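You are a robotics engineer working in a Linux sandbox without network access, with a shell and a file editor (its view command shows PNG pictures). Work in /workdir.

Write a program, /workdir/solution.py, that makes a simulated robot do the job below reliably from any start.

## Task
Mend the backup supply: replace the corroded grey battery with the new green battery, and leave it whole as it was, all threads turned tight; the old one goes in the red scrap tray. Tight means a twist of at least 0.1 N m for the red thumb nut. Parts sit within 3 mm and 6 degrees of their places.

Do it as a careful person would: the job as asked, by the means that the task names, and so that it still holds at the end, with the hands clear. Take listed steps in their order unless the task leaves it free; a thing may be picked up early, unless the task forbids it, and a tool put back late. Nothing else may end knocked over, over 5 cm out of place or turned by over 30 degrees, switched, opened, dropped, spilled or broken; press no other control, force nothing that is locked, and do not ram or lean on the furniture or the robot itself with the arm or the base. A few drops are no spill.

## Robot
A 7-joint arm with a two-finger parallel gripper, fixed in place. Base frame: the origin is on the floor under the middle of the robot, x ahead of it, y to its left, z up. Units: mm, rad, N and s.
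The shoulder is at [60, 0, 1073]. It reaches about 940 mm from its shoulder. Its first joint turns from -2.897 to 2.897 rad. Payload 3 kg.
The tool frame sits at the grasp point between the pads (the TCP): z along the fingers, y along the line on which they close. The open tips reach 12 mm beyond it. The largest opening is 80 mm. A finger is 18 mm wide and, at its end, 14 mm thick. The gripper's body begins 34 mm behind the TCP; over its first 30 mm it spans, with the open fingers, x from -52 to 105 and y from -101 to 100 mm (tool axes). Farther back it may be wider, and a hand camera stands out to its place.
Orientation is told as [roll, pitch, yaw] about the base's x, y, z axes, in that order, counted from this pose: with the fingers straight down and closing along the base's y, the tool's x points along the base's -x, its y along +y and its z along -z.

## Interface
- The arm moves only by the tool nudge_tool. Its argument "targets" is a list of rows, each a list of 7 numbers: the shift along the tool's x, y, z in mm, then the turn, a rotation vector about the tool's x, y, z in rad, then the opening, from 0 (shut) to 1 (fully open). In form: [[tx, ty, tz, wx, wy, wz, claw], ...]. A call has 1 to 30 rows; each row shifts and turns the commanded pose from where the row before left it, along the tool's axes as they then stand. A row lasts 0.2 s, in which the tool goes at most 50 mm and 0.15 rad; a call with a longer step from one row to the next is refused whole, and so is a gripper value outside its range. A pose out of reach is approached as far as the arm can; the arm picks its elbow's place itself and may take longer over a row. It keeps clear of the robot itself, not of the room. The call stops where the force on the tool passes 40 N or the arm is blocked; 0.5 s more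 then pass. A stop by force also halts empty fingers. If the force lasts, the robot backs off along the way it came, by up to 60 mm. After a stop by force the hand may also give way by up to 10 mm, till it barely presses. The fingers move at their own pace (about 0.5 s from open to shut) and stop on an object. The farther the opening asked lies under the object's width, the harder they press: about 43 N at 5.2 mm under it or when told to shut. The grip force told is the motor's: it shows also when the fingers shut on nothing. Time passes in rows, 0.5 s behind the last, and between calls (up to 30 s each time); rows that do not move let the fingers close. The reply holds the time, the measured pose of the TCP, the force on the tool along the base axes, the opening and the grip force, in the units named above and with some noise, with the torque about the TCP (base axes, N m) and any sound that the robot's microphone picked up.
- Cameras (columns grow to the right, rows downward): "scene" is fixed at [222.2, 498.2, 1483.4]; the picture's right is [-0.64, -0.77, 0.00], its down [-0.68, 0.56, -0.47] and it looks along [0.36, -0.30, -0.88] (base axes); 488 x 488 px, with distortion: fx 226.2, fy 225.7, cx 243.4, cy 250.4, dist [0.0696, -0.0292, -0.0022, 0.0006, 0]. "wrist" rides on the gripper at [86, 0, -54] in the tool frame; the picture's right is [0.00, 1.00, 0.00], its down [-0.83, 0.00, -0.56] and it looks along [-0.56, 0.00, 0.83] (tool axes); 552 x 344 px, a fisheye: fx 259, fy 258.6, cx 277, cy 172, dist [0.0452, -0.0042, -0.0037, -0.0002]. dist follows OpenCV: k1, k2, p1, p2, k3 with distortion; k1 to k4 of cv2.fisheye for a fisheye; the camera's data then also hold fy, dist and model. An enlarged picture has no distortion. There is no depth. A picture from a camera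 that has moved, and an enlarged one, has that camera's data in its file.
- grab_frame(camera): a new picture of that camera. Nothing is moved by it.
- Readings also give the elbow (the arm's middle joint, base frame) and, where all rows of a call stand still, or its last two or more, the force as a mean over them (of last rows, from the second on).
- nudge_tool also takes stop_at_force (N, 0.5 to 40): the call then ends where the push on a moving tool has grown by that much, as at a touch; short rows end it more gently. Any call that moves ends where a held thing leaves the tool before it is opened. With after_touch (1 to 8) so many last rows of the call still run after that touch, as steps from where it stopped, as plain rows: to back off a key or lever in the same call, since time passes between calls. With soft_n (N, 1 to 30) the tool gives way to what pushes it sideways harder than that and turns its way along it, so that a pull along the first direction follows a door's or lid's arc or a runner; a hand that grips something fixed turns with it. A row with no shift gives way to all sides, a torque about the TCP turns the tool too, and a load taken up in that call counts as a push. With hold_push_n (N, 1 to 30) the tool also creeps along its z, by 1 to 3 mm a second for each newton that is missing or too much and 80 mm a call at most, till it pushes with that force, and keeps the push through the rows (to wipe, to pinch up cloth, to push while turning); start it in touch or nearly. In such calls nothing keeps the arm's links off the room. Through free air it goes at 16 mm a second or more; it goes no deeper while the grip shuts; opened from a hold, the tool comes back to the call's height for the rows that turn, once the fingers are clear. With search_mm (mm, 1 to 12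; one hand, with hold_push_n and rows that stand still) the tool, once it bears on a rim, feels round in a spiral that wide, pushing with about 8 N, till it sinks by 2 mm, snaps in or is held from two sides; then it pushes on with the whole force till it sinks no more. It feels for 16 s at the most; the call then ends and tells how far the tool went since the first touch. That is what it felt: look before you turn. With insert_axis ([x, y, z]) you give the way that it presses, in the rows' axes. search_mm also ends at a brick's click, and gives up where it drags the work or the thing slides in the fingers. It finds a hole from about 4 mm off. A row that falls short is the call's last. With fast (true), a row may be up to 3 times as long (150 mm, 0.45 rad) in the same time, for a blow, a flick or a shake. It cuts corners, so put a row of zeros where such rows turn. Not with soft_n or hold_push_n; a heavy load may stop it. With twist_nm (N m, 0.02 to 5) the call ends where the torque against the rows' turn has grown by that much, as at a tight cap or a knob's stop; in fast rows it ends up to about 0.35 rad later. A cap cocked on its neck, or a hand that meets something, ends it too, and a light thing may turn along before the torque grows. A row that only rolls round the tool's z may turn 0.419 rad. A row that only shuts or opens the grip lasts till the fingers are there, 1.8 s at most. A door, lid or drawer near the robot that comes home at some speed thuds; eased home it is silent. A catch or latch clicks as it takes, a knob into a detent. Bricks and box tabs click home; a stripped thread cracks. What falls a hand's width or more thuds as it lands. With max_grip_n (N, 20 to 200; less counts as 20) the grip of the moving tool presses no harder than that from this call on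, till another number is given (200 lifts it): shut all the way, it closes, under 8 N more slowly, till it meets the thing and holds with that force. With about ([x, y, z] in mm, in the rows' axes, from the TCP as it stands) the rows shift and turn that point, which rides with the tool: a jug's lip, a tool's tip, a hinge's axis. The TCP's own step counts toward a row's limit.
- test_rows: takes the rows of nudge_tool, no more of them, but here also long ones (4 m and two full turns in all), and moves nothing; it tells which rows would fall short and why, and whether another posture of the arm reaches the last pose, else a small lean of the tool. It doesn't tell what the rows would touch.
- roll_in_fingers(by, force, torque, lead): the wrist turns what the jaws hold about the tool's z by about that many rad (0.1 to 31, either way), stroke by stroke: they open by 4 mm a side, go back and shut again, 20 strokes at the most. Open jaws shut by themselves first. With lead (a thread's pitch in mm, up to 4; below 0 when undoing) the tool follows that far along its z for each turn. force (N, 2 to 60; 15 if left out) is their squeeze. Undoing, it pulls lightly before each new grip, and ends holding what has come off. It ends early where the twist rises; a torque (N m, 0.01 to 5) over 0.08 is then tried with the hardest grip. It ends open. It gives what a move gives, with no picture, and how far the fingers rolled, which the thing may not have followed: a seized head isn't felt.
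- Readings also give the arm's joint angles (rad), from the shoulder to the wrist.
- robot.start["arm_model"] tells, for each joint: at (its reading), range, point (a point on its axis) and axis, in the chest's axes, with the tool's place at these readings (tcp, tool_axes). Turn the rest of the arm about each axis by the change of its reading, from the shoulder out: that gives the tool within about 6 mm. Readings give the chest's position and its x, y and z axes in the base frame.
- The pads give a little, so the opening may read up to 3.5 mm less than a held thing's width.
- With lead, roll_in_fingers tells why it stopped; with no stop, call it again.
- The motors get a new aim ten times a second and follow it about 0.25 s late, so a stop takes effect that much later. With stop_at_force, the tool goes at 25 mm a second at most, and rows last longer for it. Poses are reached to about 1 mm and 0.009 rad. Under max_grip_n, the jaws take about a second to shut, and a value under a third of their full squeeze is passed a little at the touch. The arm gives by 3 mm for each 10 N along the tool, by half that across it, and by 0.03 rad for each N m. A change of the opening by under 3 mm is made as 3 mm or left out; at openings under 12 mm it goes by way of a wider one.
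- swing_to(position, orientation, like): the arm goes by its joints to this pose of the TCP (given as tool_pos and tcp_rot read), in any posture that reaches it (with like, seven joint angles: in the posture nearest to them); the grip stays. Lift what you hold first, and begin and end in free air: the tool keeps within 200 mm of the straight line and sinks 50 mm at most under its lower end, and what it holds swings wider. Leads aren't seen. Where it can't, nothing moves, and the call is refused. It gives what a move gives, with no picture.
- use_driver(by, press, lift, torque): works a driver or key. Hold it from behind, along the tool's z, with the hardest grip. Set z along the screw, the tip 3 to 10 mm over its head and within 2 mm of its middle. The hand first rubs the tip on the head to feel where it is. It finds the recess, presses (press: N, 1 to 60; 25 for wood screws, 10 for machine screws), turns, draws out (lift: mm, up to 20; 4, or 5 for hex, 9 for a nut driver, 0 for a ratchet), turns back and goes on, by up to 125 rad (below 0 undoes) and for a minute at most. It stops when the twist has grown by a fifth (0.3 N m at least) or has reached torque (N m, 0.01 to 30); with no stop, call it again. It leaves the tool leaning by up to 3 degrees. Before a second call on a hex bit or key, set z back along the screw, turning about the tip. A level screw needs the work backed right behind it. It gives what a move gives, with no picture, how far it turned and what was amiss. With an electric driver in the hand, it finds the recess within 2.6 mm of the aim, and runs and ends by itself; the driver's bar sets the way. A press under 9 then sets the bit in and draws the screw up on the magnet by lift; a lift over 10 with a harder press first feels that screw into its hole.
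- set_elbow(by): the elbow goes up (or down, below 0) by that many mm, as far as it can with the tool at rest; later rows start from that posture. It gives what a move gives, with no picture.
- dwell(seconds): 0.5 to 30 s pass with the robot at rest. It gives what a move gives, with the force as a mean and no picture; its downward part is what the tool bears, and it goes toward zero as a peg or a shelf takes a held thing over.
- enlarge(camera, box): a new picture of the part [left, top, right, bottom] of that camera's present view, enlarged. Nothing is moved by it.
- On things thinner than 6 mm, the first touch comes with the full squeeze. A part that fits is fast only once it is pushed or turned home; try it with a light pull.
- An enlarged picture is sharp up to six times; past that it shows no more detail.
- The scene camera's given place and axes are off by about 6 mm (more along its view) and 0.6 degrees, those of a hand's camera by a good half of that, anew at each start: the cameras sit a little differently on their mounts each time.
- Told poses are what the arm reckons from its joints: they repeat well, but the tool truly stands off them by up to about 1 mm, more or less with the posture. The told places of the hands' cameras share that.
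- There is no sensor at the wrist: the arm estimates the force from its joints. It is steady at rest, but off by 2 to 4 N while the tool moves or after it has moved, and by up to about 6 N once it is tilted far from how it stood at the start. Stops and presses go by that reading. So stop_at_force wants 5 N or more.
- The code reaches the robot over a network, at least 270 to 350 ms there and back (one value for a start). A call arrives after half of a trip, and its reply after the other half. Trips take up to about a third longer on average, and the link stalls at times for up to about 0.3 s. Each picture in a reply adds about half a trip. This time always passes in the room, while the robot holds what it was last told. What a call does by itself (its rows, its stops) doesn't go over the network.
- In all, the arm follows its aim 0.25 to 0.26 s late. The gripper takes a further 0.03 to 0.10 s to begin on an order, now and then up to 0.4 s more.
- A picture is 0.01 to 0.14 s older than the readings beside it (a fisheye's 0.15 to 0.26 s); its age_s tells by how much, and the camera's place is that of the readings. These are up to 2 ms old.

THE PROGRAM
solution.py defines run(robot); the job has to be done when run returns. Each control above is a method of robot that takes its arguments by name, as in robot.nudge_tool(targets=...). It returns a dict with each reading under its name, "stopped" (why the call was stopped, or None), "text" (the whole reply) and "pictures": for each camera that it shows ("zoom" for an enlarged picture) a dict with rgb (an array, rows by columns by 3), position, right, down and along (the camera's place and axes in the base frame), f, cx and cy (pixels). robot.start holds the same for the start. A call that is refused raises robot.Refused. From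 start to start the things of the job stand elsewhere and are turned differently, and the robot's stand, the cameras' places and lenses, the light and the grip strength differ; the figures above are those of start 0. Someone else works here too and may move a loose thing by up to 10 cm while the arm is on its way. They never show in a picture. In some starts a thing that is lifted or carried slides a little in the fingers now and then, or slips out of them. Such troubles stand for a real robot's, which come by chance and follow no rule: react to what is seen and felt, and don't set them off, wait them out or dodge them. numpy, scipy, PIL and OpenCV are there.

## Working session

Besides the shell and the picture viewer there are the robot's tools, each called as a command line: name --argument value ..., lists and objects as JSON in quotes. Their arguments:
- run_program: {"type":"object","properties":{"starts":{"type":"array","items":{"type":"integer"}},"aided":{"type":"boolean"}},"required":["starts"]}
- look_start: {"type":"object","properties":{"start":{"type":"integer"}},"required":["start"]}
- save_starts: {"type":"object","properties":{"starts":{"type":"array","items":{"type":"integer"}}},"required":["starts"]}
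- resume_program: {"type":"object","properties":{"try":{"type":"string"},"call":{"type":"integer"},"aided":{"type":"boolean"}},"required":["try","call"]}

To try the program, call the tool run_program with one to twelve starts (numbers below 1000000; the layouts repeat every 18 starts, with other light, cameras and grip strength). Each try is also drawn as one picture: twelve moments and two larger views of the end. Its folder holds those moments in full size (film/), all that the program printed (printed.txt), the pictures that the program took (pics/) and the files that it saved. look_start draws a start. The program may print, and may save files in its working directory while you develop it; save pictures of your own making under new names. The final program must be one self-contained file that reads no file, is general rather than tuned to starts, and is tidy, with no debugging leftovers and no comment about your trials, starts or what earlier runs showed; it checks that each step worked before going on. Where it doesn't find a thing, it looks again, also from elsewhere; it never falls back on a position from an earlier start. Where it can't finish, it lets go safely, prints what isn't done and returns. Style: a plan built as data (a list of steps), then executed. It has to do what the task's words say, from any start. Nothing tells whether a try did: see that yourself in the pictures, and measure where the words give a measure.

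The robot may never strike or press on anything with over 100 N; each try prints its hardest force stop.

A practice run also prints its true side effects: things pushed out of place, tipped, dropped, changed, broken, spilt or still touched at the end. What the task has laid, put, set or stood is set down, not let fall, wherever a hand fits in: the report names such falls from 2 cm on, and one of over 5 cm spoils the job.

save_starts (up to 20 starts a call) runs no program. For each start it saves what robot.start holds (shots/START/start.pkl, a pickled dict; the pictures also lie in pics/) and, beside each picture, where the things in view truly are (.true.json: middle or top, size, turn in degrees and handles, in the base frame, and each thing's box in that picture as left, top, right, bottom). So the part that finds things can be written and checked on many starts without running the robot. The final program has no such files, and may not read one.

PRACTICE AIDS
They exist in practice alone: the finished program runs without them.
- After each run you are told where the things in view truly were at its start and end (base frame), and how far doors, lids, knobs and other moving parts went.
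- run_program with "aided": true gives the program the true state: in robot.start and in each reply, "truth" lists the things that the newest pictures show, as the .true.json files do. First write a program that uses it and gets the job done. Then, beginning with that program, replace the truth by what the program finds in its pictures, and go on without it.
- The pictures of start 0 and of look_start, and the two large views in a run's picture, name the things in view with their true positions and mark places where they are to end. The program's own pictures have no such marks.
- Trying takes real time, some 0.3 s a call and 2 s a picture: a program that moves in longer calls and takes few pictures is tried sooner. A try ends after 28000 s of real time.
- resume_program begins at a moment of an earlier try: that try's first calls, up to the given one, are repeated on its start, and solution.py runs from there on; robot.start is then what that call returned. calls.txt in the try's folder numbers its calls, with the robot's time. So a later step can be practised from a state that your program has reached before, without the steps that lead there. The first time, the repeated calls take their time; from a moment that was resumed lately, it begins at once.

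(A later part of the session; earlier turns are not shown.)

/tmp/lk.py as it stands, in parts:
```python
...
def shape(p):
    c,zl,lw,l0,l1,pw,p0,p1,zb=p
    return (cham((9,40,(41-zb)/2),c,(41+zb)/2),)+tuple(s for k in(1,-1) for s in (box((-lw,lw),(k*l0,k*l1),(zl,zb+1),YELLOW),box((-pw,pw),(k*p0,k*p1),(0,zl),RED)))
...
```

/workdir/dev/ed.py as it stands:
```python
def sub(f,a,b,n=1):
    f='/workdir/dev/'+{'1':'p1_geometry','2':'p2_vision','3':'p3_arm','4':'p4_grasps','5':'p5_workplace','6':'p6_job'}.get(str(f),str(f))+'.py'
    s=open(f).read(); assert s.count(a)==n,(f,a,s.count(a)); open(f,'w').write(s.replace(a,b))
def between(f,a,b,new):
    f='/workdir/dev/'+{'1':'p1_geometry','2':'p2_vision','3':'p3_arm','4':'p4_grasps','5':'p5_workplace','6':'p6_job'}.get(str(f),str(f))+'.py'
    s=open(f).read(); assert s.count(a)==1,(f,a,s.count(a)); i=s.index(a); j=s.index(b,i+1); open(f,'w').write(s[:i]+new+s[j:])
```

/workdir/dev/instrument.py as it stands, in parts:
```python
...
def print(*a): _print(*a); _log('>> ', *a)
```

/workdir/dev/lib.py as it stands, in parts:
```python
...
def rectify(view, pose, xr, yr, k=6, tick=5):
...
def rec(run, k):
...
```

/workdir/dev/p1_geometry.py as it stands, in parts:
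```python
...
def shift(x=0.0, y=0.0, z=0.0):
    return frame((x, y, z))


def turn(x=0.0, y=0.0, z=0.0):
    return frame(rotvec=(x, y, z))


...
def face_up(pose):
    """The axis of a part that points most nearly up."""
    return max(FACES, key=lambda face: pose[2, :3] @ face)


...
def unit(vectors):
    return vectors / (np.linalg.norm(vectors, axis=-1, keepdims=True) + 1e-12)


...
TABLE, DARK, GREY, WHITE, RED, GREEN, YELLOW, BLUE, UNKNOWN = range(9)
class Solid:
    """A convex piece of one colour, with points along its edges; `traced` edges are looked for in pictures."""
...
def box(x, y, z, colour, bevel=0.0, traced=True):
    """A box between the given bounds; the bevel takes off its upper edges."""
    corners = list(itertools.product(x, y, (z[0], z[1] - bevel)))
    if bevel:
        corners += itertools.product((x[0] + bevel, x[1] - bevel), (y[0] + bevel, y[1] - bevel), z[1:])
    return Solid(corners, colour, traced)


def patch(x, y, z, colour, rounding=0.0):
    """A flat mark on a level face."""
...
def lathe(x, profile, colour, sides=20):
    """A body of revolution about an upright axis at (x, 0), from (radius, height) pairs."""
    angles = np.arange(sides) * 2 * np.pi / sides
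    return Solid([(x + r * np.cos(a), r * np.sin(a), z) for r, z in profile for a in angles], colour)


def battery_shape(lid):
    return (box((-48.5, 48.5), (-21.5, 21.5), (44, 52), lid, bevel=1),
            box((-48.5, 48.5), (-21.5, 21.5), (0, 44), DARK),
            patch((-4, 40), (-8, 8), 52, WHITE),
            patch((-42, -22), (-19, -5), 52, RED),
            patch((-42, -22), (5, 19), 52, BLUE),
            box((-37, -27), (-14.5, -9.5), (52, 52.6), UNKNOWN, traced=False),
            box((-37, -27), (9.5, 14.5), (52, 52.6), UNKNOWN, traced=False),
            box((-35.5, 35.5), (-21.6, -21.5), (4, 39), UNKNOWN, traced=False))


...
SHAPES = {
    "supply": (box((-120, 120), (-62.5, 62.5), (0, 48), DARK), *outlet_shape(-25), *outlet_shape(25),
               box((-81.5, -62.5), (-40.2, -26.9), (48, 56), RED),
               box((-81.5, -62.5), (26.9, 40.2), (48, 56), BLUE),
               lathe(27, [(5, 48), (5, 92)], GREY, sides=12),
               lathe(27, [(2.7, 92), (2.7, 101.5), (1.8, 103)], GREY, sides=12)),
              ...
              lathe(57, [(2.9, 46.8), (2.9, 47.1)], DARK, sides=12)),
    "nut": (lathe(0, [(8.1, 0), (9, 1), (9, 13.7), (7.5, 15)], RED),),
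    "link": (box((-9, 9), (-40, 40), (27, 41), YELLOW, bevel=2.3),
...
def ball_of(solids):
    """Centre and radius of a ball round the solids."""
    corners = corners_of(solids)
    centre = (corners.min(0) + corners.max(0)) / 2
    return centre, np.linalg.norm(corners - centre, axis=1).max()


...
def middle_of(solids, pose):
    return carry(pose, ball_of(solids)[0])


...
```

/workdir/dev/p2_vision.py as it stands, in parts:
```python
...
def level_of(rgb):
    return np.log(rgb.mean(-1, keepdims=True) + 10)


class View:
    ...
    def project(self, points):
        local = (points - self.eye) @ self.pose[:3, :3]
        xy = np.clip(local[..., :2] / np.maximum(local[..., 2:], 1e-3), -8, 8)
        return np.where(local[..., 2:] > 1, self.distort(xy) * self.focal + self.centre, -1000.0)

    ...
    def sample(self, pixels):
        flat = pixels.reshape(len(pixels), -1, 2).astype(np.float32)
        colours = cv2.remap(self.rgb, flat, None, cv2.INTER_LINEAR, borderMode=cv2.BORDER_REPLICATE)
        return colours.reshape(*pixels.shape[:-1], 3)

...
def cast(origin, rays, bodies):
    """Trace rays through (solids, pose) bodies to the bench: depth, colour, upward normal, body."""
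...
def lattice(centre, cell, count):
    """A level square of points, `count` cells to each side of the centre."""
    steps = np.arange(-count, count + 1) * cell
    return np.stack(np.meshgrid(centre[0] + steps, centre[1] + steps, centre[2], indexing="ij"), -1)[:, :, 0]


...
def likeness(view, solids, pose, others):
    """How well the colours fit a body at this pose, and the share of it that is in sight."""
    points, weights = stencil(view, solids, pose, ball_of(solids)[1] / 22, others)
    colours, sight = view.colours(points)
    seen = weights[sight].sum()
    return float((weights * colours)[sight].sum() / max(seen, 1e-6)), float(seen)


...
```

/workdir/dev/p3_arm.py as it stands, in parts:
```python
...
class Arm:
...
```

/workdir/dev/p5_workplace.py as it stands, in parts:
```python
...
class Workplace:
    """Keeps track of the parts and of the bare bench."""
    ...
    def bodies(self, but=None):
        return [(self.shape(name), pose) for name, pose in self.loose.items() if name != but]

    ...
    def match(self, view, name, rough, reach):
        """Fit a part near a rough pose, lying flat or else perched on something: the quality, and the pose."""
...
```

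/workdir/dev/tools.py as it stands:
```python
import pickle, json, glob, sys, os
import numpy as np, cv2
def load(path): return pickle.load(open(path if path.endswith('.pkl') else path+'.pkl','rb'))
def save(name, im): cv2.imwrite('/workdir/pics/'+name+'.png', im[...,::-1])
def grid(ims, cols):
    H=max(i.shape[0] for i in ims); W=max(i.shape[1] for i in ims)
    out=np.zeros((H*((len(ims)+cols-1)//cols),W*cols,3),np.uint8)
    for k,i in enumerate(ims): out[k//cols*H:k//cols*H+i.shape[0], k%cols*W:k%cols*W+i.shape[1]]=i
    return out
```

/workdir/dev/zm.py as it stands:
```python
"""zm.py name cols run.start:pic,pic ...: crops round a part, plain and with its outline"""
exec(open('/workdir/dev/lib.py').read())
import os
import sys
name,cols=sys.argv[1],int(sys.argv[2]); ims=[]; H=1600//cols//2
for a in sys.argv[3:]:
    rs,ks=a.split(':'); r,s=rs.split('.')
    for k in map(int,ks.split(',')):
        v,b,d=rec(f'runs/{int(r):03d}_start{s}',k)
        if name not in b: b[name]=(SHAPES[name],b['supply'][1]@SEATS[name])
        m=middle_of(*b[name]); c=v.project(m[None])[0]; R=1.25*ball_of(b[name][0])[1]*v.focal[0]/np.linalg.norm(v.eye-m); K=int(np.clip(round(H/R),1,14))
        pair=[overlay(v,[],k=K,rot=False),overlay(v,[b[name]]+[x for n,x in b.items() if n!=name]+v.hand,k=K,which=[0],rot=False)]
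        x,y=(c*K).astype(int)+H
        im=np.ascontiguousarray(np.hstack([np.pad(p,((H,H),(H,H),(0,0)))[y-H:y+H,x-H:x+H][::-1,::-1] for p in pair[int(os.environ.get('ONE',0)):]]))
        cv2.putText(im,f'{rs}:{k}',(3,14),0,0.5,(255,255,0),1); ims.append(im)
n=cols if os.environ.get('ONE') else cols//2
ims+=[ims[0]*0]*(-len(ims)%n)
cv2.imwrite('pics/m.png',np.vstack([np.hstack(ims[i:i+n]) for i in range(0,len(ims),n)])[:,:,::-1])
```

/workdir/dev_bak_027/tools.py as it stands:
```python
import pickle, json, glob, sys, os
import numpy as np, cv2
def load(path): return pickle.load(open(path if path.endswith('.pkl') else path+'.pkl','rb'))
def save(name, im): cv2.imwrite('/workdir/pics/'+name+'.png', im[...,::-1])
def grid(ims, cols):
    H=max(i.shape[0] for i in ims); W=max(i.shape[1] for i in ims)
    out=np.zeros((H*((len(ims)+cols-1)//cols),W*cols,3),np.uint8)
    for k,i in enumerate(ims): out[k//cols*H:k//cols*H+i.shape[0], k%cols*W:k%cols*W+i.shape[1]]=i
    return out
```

View /workdir/pics/m.png

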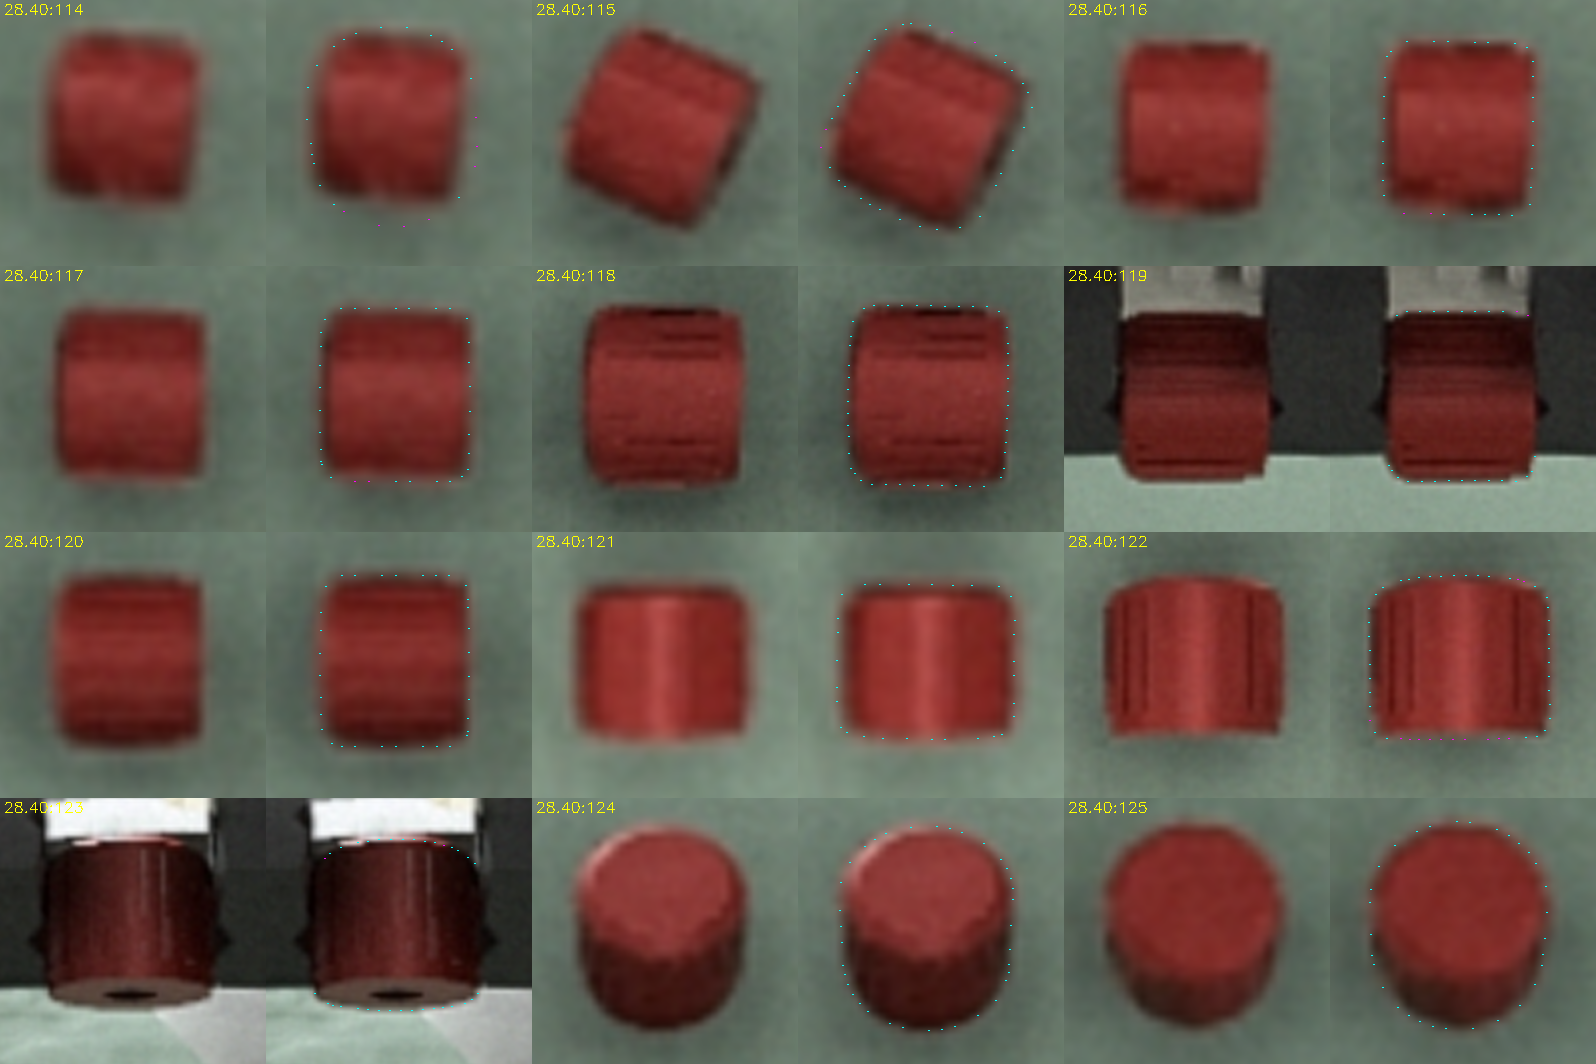

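```bash
cd /workdir && python3 - <<'E'
exec(open('/workdir/dev/ed.py').read())
between(1,'def battery_shape','            patch((-4, 40)','''def chamfered(half, height, bevel, colour):
    """A box of these half sizes, centred at this height, with all its edges taken off."""
    signs = np.array(list(itertools.product((1, -1), repeat=3)))
    return Solid(np.vstack([signs * (half - bevel * (1 - axis)) for axis in np.eye(3)]) + (0, 0, height), colour)


def battery_shape(lid, case):
    return (box((-48.5, 48.5), (-21.5, 21.5), (44, 52), lid, bevel=1),
            box((-48.5, 48.5), (-21.5, 21.5), (0, 44), case),
''')
between(1,'    "nut": (lathe','    "tray"','''    "nut": (lathe(0, [(8.4, 0), (9, 0.8), (9, 13.5), (7.5, 15)], RED),),
    "link": (chamfered((9, 40, 7.6), 33.4, 2.1, YELLOW),
             box((-8.2, 8.2), (-39.4, -28.6), (9.8, 27), YELLOW), box((-6, 6), (-36.7, -31), (0, 9.8), RED),
             box((-8.2, 8.2), (28.6, 39.4), (9.8, 27), YELLOW), box((-6, 6), (31, 36.7), (0, 9.8), RED)),
    "old battery": battery_shape(GREY, GREY),
    "new battery": battery_shape(GREEN, DARK),
''')
E
cat > /tmp/ob.py <<'E'
exec(open('/workdir/dev/lib.py').read())
def mk(d):
    class R: start=load('shots/0/start')
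    w=Workplace(Arm(R)); [setattr(w,k,dict(x) if isinstance(x,dict) else x) for k,x in d['after'].items()]; return w
rows=[]
for r in sorted(glob.glob('runs/028*')+glob.glob('runs/027*')):
    for f in sorted(glob.glob(r+'/v*.pkl')):
        d=load(f[:-4]); a,b0=d['after'],d['before']; n='old battery'
        if d['cam']=='wrist' and n in a['loose'] and n in b0['loose'] and not np.allclose(a['loose'][n],b0['loose'][n]):
            v,b,d=rec(r,int(f[-7:-4])); w=mk(d); P=b[n][1]; out=[]
            for c in (DARK,GREY):
                SHAPES[n]=battery_shape(GREY,c); q,p=w.match(v,n,P,4.0); out+=[q,likeness(v,SHAPES[n],p,w.bodies(n)+v.hand)[0]]
            rows.append(out)
            if min(out[0],out[2])<0.75: print(r[-2:],f[-7:-4],face_up(P),np.round(out,2))
print(np.mean(rows,0))
E
timeout 500 python3 /tmp/ob.py
```

```text
21 028 (0, 0, 1) [0.54 0.48 0.65 0.43]
21 052 (0, 0, 1) [0.54 0.48 0.62 0.42]
23 024 (0, 0, 1) [0.87 0.55 0.69 0.4 ]
24 024 (0, 0, 1) [0.71 0.58 0.79 0.52]
30 024 (0, 0, 1) [0.73 0.58 0.71 0.52]
30 045 (0, 0, 1) [0.71 0.59 0.7  0.52]
33 045 (0, 0, 1) [0.71 0.52 0.75 0.47]
36 033 (0, 0, 1) [0.75 0.59 0.81 0.62]
36 035 (0, 0, 1) [0.72 0.59 0.83 0.62]
36 042 (0, 0, 1) [0.75 0.6  0.8  0.62]
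36 046 (0, 0, 1) [0.74 0.59 0.82 0.62]
36 051 (0, 0, 1) [0.74 0.6  0.85 0.62]
36 053 (0, 0, 1) [0.72 0.59 0.82 0.62]
36 055 (0, 0, 1) [0.75 0.61 0.83 0.62]
36 060 (0, 0, 1) [0.75 0.6  0.82 0.61]
36 062 (0, 0, 1) [0.73 0.59 0.81 0.62]
36 063 (0, 0, 1) [0.71 0.62 0.84 0.57]
36 068 (0, 0, 1) [0.73 0.61 0.8  0.62]
37 019 (0, 0, 1) [0.52 0.52 0.74 0.44]
39 034 (0, 0, -1) [0.65 0.43 0.89 0.7 ]
39 035 (0, 0, -1) [0.57 0.46 0.78 0.65]
39 037 (1, 0, 0) [0.69 0.46 0.65 0.69]
39 038 (1, 0, 0) [0.67 0.42 0.76 0.65]
39 042 (0, 0, 1) [0.72 0.65 0.72 0.65]
39 043 (0, 0, 1) [0.68 0.59 0.72 0.61]
39 046 (0, 0, 1) [0.51 0.5  0.6  0.44]
39 098 (0, 0, 1) [0.51 0.49 0.64 0.43]
40 028 (0, -1, 0) [0.79 0.56 0.33 0.39]
40 031 (0, -1, 0) [0.72 0.56 0.86 0.7 ]
40 034 (0, -1, 0) [0.63 0.58 0.85 0.68]
40 038 (0, -1, 0) [0.69 0.52 0.52 0.62]
40 039 (0, -1, 0) [0.73 0.44 0.84 0.51]
40 041 (0, -1, 0) [0.7  0.58 0.61 0.64]
40 044 (-1, 0, 0) [0.68 0.38 0.86 0.62]
40 045 (-1, 0, 0) [0.73 0.45 0.67 0.77]
40 047 (-1, 0, 0) [0.65 0.37 0.86 0.62]
40 048 (-1, 0, 0) [0.66 0.46 0.72 0.77]
40 050 (-1, 0, 0) [0.63 0.38 0.86 0.62]
40 051 (-1, 0, 0) [0.67 0.46 0.69 0.78]
40 053 (-1, 0, 0) [0.67 0.38 0.87 0.62]
40 054 (-1, 0, 0) [0.59 0.41 0.7  0.71]
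41 036 (0, 0, 1) [0.83 0.57 0.69 0.43]
42 024 (0, -1, 0) [0.68 0.55 0.77 0.71]
42 025 (0, -1, 0) [0.67 0.59 0.87 0.62]
42 029 (0, -1, 0) [0.7  0.63 0.71 0.57]
42 031 (1, 0, 0) [0.71 0.47 0.86 0.79]
42 039 (0, 0, 1) [0.75 0.71 0.81 0.74]
42 043 (0, 0, 1) [0.75 0.59 0.82 0.54]
42 114 (0, 0, 1) [0.74 0.6  0.82 0.54]
43 030 (0, -1, 0) [0.72 0.63 0.81 0.63]
43 033 (-1, 0, 0) [0.73 0.45 0.79 0.7 ]
43 034 (-1, 0, 0) [0.56 0.45 0.75 0.71]
43 037 (0, 0, 1) [0.54 0.58 0.64 0.49]
43 075 (0, 0, 1) [0.6  0.59 0.67 0.48]
[0.77369801 0.57609692 0.81253239 0.5995431 ]
```

```bash
cd /workdir && ONE=1 python3 dev/zm.py "old battery" 4 28.40:38,41,44,48 28.39:37,46 27.21:28 28.43:37
```

```text
(no output)
```

View /workdir/pics/m.png

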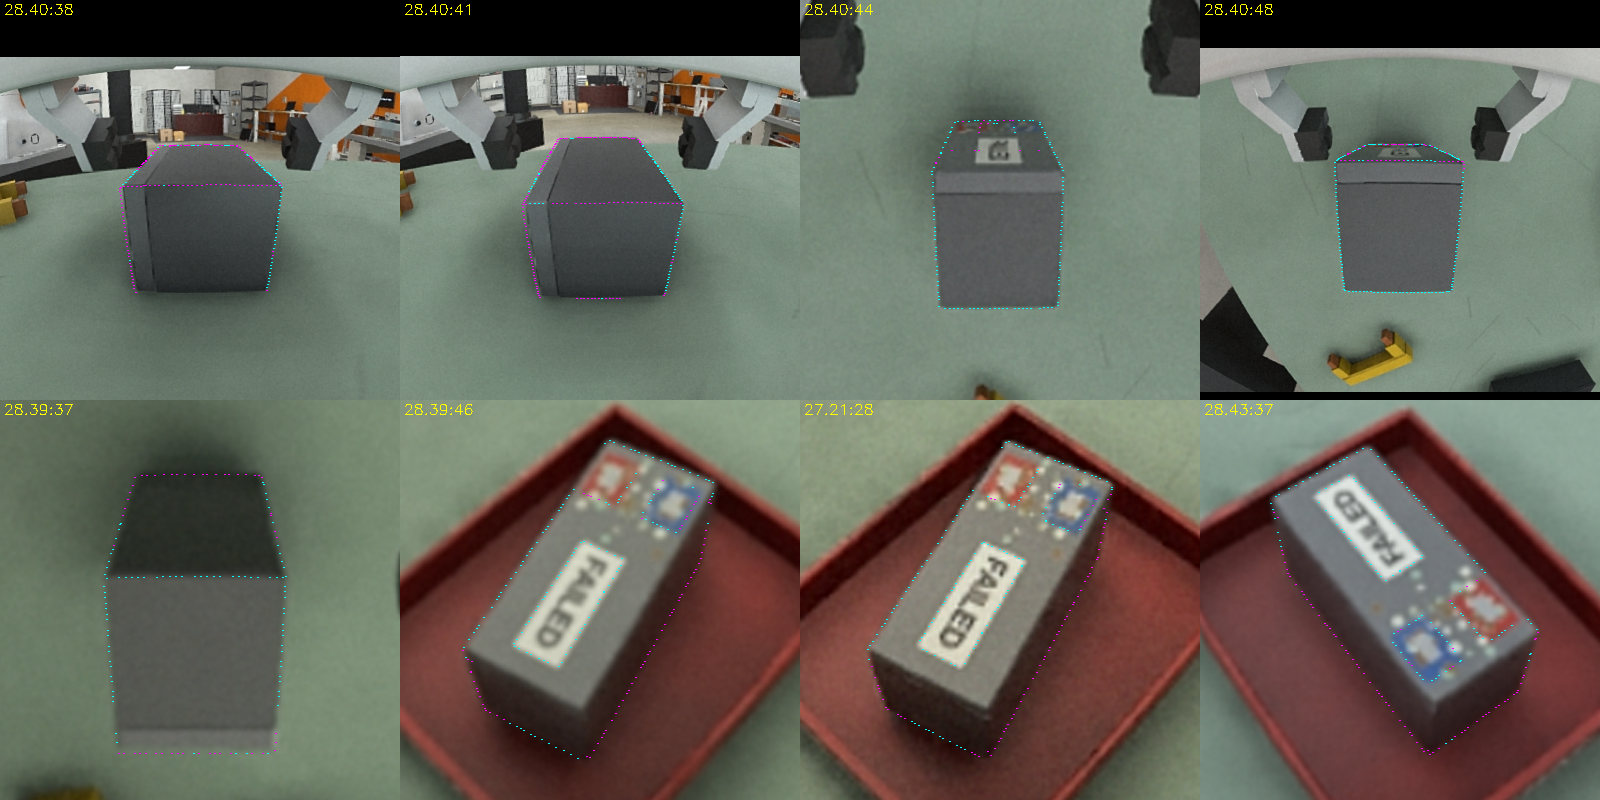

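```bash
cd /workdir && cat > /tmp/nu.py <<'E'
exec(open('/workdir/dev/lib.py').read())
def mk(d):
    class R: start=load('shots/0/start')
    w=Workplace(Arm(R)); [setattr(w,k,dict(x) if isinstance(x,dict) else x) for k,x in d['after'].items()]; return w
def shading(view, solids, pose, others):
    points = lattice(middle_of(solids, pose), ball_of(solids)[1] / 12, 18)
    _, _, upward, owner = (a.reshape(points.shape[:2]) for a in cast(view.eye, unit(points - view.eye).reshape(-1, 3), [(solids, pose), *others]))
    within = ndimage.binary_erosion(owner == 0)
    return np.corrcoef(np.clip(upward[within],0,1), level_of(view.sample(view.project(points[within])))[:, 0])[0, 1]
n='nut'; S=SHAPES[n]; rows=[]
for r in sorted(glob.glob('runs/028*')+glob.glob('runs/027*')):
    for f in sorted(glob.glob(r+'/v*.pkl')):
        d=load(f[:-4]); a,b0=d['after'],d['before']
        t=[x for x in d['truth'] or [] if x['name']=='red thumb nut']
        if t and d['cam']=='wrist' and n in a['loose'] and n in b0['loose'] and not np.allclose(a['loose'][n],b0['loose'][n]):
            v,b,d=rec(r,int(f[-7:-4])); w=mk(d); t=t[0]; c=np.array(t['centre'],float); o=w.bodies(n)+v.hand
            if np.linalg.norm(c-middle_of(*b[n]))>6: continue
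            res=[]
            for R in [np.eye(4)]+[turn(z=np.radians(t['yaw'])+k*np.pi/4)@turn(x=np.pi/2) for k in range(4)]:
                q,p=w.match(v,n,shift(*c)@R@shift(z=-7.5),4.0); res.append((q,shading(v,S,p,o)))
            res=np.array(res); rows.append((t['tilt'],res))
            if t['tilt']>45 or res[0,0]-res[1:,0].max()<0.12 or res[0,1]<0.6: print(r[-2:],f[-7:-4],t['tilt'],'d%.0f'%np.linalg.norm(v.eye-c),' '.join('%.2f/%.2f'%tuple(x) for x in res))
U=np.array([x for t,x in rows if t<45]); print(len(U),np.percentile(U[:,0],[0,10,50],axis=0).round(2),np.percentile(U[:,1:].max(1),[50,90,100],axis=0).round(2))
E
timeout 550 python3 /tmp/nu.py
```

```text
23 048 0 d257 0.62/0.95 0.71/0.91 0.64/0.80 0.58/0.84 0.52/0.83
23 049 0 d256 0.77/0.95 0.62/0.89 0.81/0.82 0.61/0.84 0.59/0.85
23 050 0 d257 0.77/0.94 0.63/0.89 0.80/0.78 0.67/0.82 0.53/0.83
23 051 0 d257 0.81/0.94 0.67/0.89 0.83/0.75 0.58/0.84 0.67/0.83
24 043 0 d188 1.00/0.93 0.39/0.69 0.75/0.83 0.00/0.63 0.89/0.88
24 044 0 d301 1.00/0.93 0.75/0.80 0.84/0.84 0.81/0.77 0.90/0.86
24 045 0 d301 0.95/0.93 0.86/0.82 0.84/0.83 0.75/0.76 0.86/0.86
24 046 0 d301 0.91/0.93 0.81/0.80 0.76/0.84 0.76/0.76 0.85/0.88
24 047 0 d301 0.92/0.94 0.68/0.83 0.76/0.86 0.77/0.76 0.81/0.86
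31 042 0 d210 0.83/0.91 0.71/0.76 0.63/0.72 0.53/0.72 0.56/0.71
36 013 0 d167 0.93/0.90 0.60/0.78 0.83/0.69 0.57/0.76 0.51/0.75
38 057 0 d292 1.00/0.93 0.72/0.72 0.68/0.88 0.88/0.77 0.88/0.80
39 091 0 d280 0.81/0.87 0.62/0.51 0.69/0.91 0.72/0.67 0.70/0.81
40 010 0 d224 0.92/0.95 0.70/0.88 0.59/0.70 0.83/0.88 0.52/0.77
40 114 90 d307 0.71/0.40 0.96/0.81 0.44/0.43 0.72/0.69 0.52/0.31
40 115 90 d213 0.65/0.62 0.97/0.76 0.53/0.49 0.81/0.77 0.38/0.49
40 116 90 d217 0.58/0.54 0.93/0.76 0.36/0.31 0.54/0.53 0.38/0.25
40 117 90 d216 0.50/0.31 0.97/0.61 0.33/0.13 0.52/0.47 0.40/-0.01
40 118 90 d130 0.41/0.42 0.90/0.46 0.25/0.03 0.27/0.31 0.20/0.11
40 120 90 d218 0.59/0.45 0.97/0.78 0.37/0.16 0.59/0.51 0.36/0.18
40 121 90 d237 0.65/0.16 0.97/0.59 0.29/0.08 0.52/-0.21 0.26/0.13
40 122 90 d130 0.46/0.19 0.71/0.57 0.00/0.07 0.49/-0.24 0.18/0.18
41 010 0 d262 0.82/0.93 0.57/0.88 0.64/0.85 0.72/0.84 0.62/0.78
42 010 0 d283 1.00/0.89 0.76/0.79 0.67/0.86 0.67/0.60 0.92/0.79
42 098 0 d208 1.00/0.92 0.91/0.76 0.54/0.63 0.57/0.81 0.55/0.73
42 100 0 d301 0.91/0.93 0.79/0.86 0.78/0.83 0.69/0.73 0.89/0.82
42 103 0 d204 1.00/0.91 0.90/0.72 0.62/0.64 0.57/0.84 0.45/0.72
43 068 0 d306 0.81/0.93 0.88/0.74 0.79/0.82 0.80/0.79 0.80/0.75
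102 [[0.62 0.66]
 [0.91 0.79]
 [1.   0.91]] [[0.78 0.82]
 [0.86 0.89]
 [0.92 0.93]]
```

```bash
cd /workdir && cat > /tmp/rim.py <<'E'
exec(open('/workdir/dev/lib.py').read())
v,b,d=rec('runs/028_start39',30); v2,b2,d=rec('runs/028_start40',26)
a=rectify(v2,b2['supply'][1]@shift(z=51.5),(-125,70),(-68,68),k=4,tick=10); c=rectify(v,b['supply'][1]@shift(z=51.5),(-125,70),(-68,68),k=4,tick=10)
cv2.imwrite('pics/m.png',np.clip(np.hstack([a,c])*1.5,0,255)[:,:,::-1])
E
python3 /tmp/rim.py
```

```text
[ WARN:0@0.459] global loadsave.cpp:1063 imwrite_ Unsupported depth image for selected encoder is fallbacked to CV_8U.
```

View /workdir/pics/m.png

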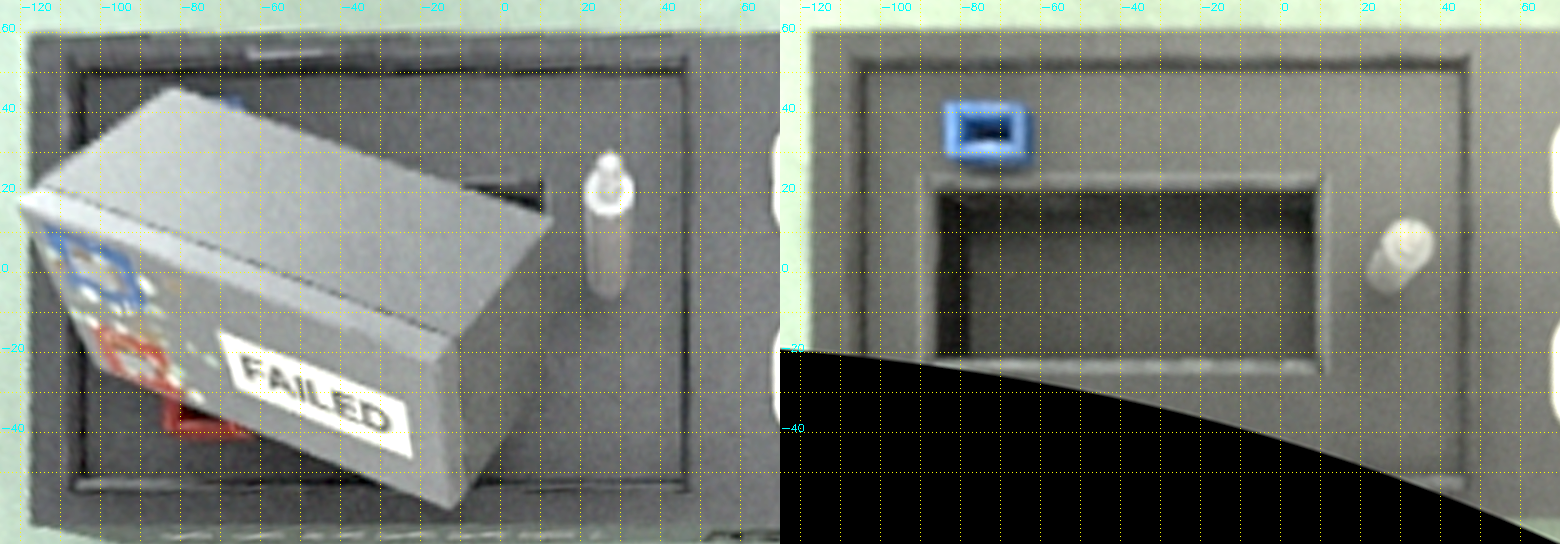

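```bash
cd /workdir && wc -l dev/p*.py && cat dev/p1_geometry.py
```

```text
  293 dev/p1_geometry.py
  317 dev/p2_vision.py
  148 dev/p3_arm.py
   91 dev/p4_grasps.py
  324 dev/p5_workplace.py
  365 dev/p6_job.py
 1538 total
"""Replace the battery of the backup supply.

The parts are known by their shapes and colours. Each is found by matching its model to the
pictures, measured again just before it is touched, and measured once more in the fingers.
Poses are 4x4 matrices in the base frame; units are mm, rad and N.
"""
import collections
import contextlib
import functools
import itertools

import cv2
import numpy as np
from scipy import ndimage
from scipy.spatial import ConvexHull
from scipy.spatial.transform import Rotation

BENCH = 740.0
DOWN = np.diag([-1.0, 1.0, -1.0, 1.0])
X, Y, UP = (1, 0, 0), (0, 1, 0), (0, 0, 1)
FACES, RIDGES = ([up for up in itertools.product((0, 1, -1), repeat=3) if np.abs(up).sum() == n] for n in (1, 2))


class Trouble(Exception):
    """Something went wrong that another attempt may mend."""


class HemmedIn(Trouble):
    """A loose part lies where the fingers cannot get at it."""


MISHAPS = (Trouble, ValueError, ArithmeticError, LookupError, cv2.error)


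def cheapest(options, extra=lambda value: 0.0):
    """Of (cost, value) options, the least cost plus extra(value) and its value; (inf, None) if none will do."""
    best = (np.inf, None)
    for cost, value in sorted(options, key=lambda option: option[0]):
        if cost >= best[0]:
            break
        best = min(best, (cost + extra(value), value), key=lambda option: option[0])
    return best


def foremost(options):
    """Of (quality, value) options, the best; (0, None) if there is none."""
    return max(options, key=lambda option: option[0], default=(0.0, None))


# ---------------------------------------------------------------- geometry

def frame(position=(0, 0, 0), rotvec=(0, 0, 0)):
    pose = np.eye(4)
    pose[:3, :3] = Rotation.from_rotvec(rotvec).as_matrix()
    pose[:3, 3] = position
    return pose


def shift(x=0.0, y=0.0, z=0.0):
    return frame((x, y, z))


def turn(x=0.0, y=0.0, z=0.0):
    return frame(rotvec=(x, y, z))


def standing(x, y, yaw, z=BENCH):
    return frame((x, y, z), (0, 0, yaw))


def raised(pose, by):
    return shift(z=by) @ pose


def upended(up):
    """The least turn that makes this direction point up."""
    up = unit(np.array(up, float))
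    axis = unit(np.cross(up, UP)) if abs(up[2]) < 1 - 1e-9 else np.array(X)
    return turn(*axis * np.arccos(np.clip(up[2], -1, 1)))


def inverse(pose):
    return np.linalg.inv(pose)


def carry(pose, points):
    return np.asarray(points, float) @ pose[:3, :3].T + pose[:3, 3]


def rotvec_of(pose):
    return Rotation.from_matrix(pose[:3, :3]).as_rotvec()


def heading(pose):
    return np.arctan2(pose[1, 0], pose[0, 0])


def tilt_of(pose):
    return np.arccos(np.clip(pose[2, 2], -1, 1))


def face_up(pose):
    """The axis of a part that points most nearly up."""
    return max(FACES, key=lambda face: pose[2, :3] @ face)


def wrap(angle):
    return (angle + np.pi) % (2 * np.pi) - np.pi


def unit(vectors):
    return vectors / (np.linalg.norm(vectors, axis=-1, keepdims=True) + 1e-12)


def apart(a, b):
    """Distance and angle between two poses."""
    return np.linalg.norm(a[:3, 3] - b[:3, 3]), np.linalg.norm(rotvec_of(inverse(a) @ b))


# ---------------------------------------------------------------- models of the parts

TABLE, DARK, GREY, WHITE, RED, GREEN, YELLOW, BLUE, UNKNOWN = range(9)


class Solid:
    """A convex piece of one colour, with points along its edges; `traced` edges are looked for in pictures."""

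    def __init__(self, corners, colour, traced=True):
        self.corners = np.array(corners, float)
        self.colour, self.traced = colour, traced
        self.planes = np.unique(np.round(ConvexHull(self.corners).equations, 5) + 0.0, axis=0)
        on_plane = np.abs(self.corners @ self.planes[:, :3].T + self.planes[:, 3]) < 0.01
        samples = [np.zeros((0, 12))]
        for a, b in itertools.combinations(range(len(self.planes)), 2):
            ends = self.corners[on_plane[:, a] & on_plane[:, b]]
            if len(ends) != 2 or np.linalg.norm(ends[1] - ends[0]) < 0.8:
                continue
            count = int(np.ceil(np.linalg.norm(ends[1] - ends[0]) / 1.5))
            points = ends[0] + np.outer((np.arange(count) + 0.5) / count, ends[1] - ends[0])
            sides = np.r_[unit(ends[1] - ends[0]), self.planes[a, :3], self.planes[b, :3]]
            samples.append(np.c_[points, np.tile(sides, (count, 1))])
        self.edges = np.vstack(samples)

    def hit(self, origin, rays):
        """Distance along each ray to the solid (inf on a miss) and the normal there."""
        slope = rays @ self.planes[:, :3].T
        slope[np.abs(slope) < 1e-9] = 1e-9
        t = -(origin @ self.planes[:, :3].T + self.planes[:, 3]) / slope
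        entry = np.where(slope < 0, t, -np.inf)
        near, far = entry.max(1), np.where(slope > 0, t, np.inf).min(1)
        return np.where((near < far) & (near > 0), near, np.inf), self.planes[entry.argmax(1), :3]


def box(x, y, z, colour, bevel=0.0, traced=True):
    """A box between the given bounds; the bevel takes off its upper edges."""
    corners = list(itertools.product(x, y, (z[0], z[1] - bevel)))
    if bevel:
        corners += itertools.product((x[0] + bevel, x[1] - bevel), (y[0] + bevel, y[1] - bevel), z[1:])
    return Solid(corners, colour, traced)


def patch(x, y, z, colour, rounding=0.0):
    """A flat mark on a level face."""
    outline = list(itertools.product(x, y))
    if rounding:
        angles = (np.arange(16) + 0.5) * np.pi / 8
        outline = [((x[1] - rounding if np.cos(a) > 0 else x[0] + rounding) + 1.02 * rounding * np.cos(a),
                    (y[1] - rounding if np.sin(a) > 0 else y[0] + rounding) + 1.02 * rounding * np.sin(a))
                   for a in angles]
    return Solid([(*p, h) for p in outline for h in (z - 0.3, z + 0.1)], colour)


def lathe(x, profile, colour, sides=20):
    """A body of revolution about an upright axis at (x, 0), from (radius, height) pairs."""
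    angles = np.arange(sides) * 2 * np.pi / sides
    return Solid([(x + r * np.cos(a), r * np.sin(a), z) for r, z in profile for a in angles], colour)


def chamfered(half, height, bevel, colour):
    """A box of these half sizes, centred at this height, with all its edges taken off."""
    signs = np.array(list(itertools.product((1, -1), repeat=3)))
    return Solid(np.vstack([signs * (half - bevel * (1 - axis)) for axis in np.eye(3)]) + (0, 0, height), colour)


def battery_shape(lid, case):
    return (box((-48.5, 48.5), (-21.5, 21.5), (44, 52), lid, bevel=1),
            box((-48.5, 48.5), (-21.5, 21.5), (0, 44), case),
            patch((-4, 40), (-8, 8), 52, WHITE),
            patch((-42, -22), (-19, -5), 52, RED),
            patch((-42, -22), (5, 19), 52, BLUE),
            box((-37, -27), (-14.5, -9.5), (52, 52.6), UNKNOWN, traced=False),
            box((-37, -27), (9.5, 14.5), (52, 52.6), UNKNOWN, traced=False),
            box((-35.5, 35.5), (-21.6, -21.5), (4, 39), UNKNOWN, traced=False))


def outlet_shape(y):
    return (patch((69.5, 103), (y - 16, y + 16), 48.5, WHITE, rounding=10),
            patch((83.1, 88.9), (y - 10.1, y - 4.3), 48.6, DARK, rounding=2.9),
            patch((77.9, 80.7), (y - 0.3, y + 9.1), 48.6, DARK),
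            patch((91.4, 94.4), (y + 0.7, y + 8.2), 48.6, DARK))


SHAPES = {
    "supply": (box((-120, 120), (-62.5, 62.5), (0, 48), DARK), *outlet_shape(-25), *outlet_shape(25),
               box((-81.5, -62.5), (-40.2, -26.9), (48, 56), RED),
               box((-81.5, -62.5), (26.9, 40.2), (48, 56), BLUE),
               lathe(27, [(5, 48), (5, 92)], GREY, sides=12),
               lathe(27, [(2.7, 92), (2.7, 101.5), (1.8, 103)], GREY, sides=12)),
    "cover": (box((-75, 75), (-51, 51), (0, 47), GREY),
              box((-33.4, 17.4), (-8.1, 8.1), (47, 65), GREY, bevel=2),
              lathe(57, [(2.9, 46.8), (2.9, 47.1)], DARK, sides=12)),
    "nut": (lathe(0, [(8.4, 0), (9, 0.8), (9, 13.5), (7.5, 15)], RED),),
    "link": (chamfered((9, 40, 7.6), 33.4, 2.1, YELLOW),
             box((-8.2, 8.2), (-39.4, -28.6), (9.8, 27), YELLOW), box((-6, 6), (-36.7, -31), (0, 9.8), RED),
             box((-8.2, 8.2), (28.6, 39.4), (9.8, 27), YELLOW), box((-6, 6), (31, 36.7), (0, 9.8), RED)),
    "old battery": battery_shape(GREY, GREY),
    "new battery": battery_shape(GREEN, DARK),
    "tray": (box((-61, 61), (-76, 76), (0, 4), RED, traced=False),
             box((-65, -61.2), (-80, 80), (0, 24.6), RED), box((61.2, 65), (-80, 80), (0, 24.6), RED),
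             box((-65, 65), (-80, -76.2), (0, 24.6), RED), box((-65, 65), (76.2, 80), (0, 24.6), RED)),
}

PITCH = 1.0  # of the stud's thread
TRAY_INSIDE = np.array([61.0, 76.0])
SEATS = {"cover": shift(-30, 0, 48), "nut": shift(27, 0, 95), "link": shift(-72, 0, 48.2),
         "old battery": shift(-40, 0, 20.2), "new battery": shift(-40, 0, 20.2)}


@functools.lru_cache(maxsize=None)
def assembly(seated):
    """The supply as it looks with these parts in their seats."""
    shown = [name for name in sorted(seated) if "cover" not in seated or name in ("cover", "nut")]
    return SHAPES["supply"] + tuple(Solid(carry(SEATS[name], solid.corners), solid.colour, solid.traced)
                                    for name in shown for solid in SHAPES[name])


@functools.lru_cache(maxsize=None)
def finger_shape(opening):
    """The two fingers, in the tool frame."""
    sections = [[(7.5, 0.5, 15, 11), (7.5, 0.5, 15, -9)], [(8, 6, 16, -1), (9, 18, 33, -22), (10, 16, 34, -45)]]
    return tuple(Solid([(x, side * (opening / 2 + y), z) for half, near, far, z in piece
                        for x in (-half, half) for y in (near, far)], UNKNOWN, traced=False)
                 for piece in sections for side in (-1, 1))


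@functools.lru_cache(maxsize=None)
def hand_shape(opening):
    return finger_shape(opening) + (box((-52, 105), (-101, 101), (-90, -34), UNKNOWN, traced=False),)


@functools.lru_cache(maxsize=None)
def corners_of(solids):
    return np.vstack([solid.corners for solid in solids])


@functools.lru_cache(maxsize=None)
def ball_of(solids):
    """Centre and radius of a ball round the solids."""
    corners = corners_of(solids)
    centre = (corners.min(0) + corners.max(0)) / 2
    return centre, np.linalg.norm(corners - centre, axis=1).max()


@functools.lru_cache(maxsize=None)
def skeleton_of(solids):
    return np.vstack([corners_of(solids)] + [solid.edges[2::5, :3] for solid in solids])


def middle_of(solids, pose):
    return carry(pose, ball_of(solids)[0])


def resting(solids, pose, level=BENCH):
    """The pose moved up or down till the solids touch this level."""
    return raised(pose, level - carry(pose, corners_of(solids))[:, 2].min())


def squared(solids, pose):
    """The pose turned about the middle of the solids till one of their faces is level."""
    pivot = shift(*middle_of(solids, pose))
    return pivot @ upended(pose[:3, :3] @ face_up(pose)) @ inverse(pivot) @ pose


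def gap(a, b):
    """About how far apart two (solids, pose) bodies are; below zero where they overlap."""
    between_balls = np.linalg.norm(middle_of(*a) - middle_of(*b)) - ball_of(a[0])[1] - ball_of(b[0])[1]
    if between_balls > 20:
        return between_balls
    least = np.inf
    for (solids, pose), (others, other_pose) in ((a, b), (b, a)):
        points = carry(inverse(other_pose) @ pose, skeleton_of(solids)).T
        least = min(least, *((s.planes[:, :3] @ points + s.planes[:, 3:]).max(0).min() for s in others))
    return least
```

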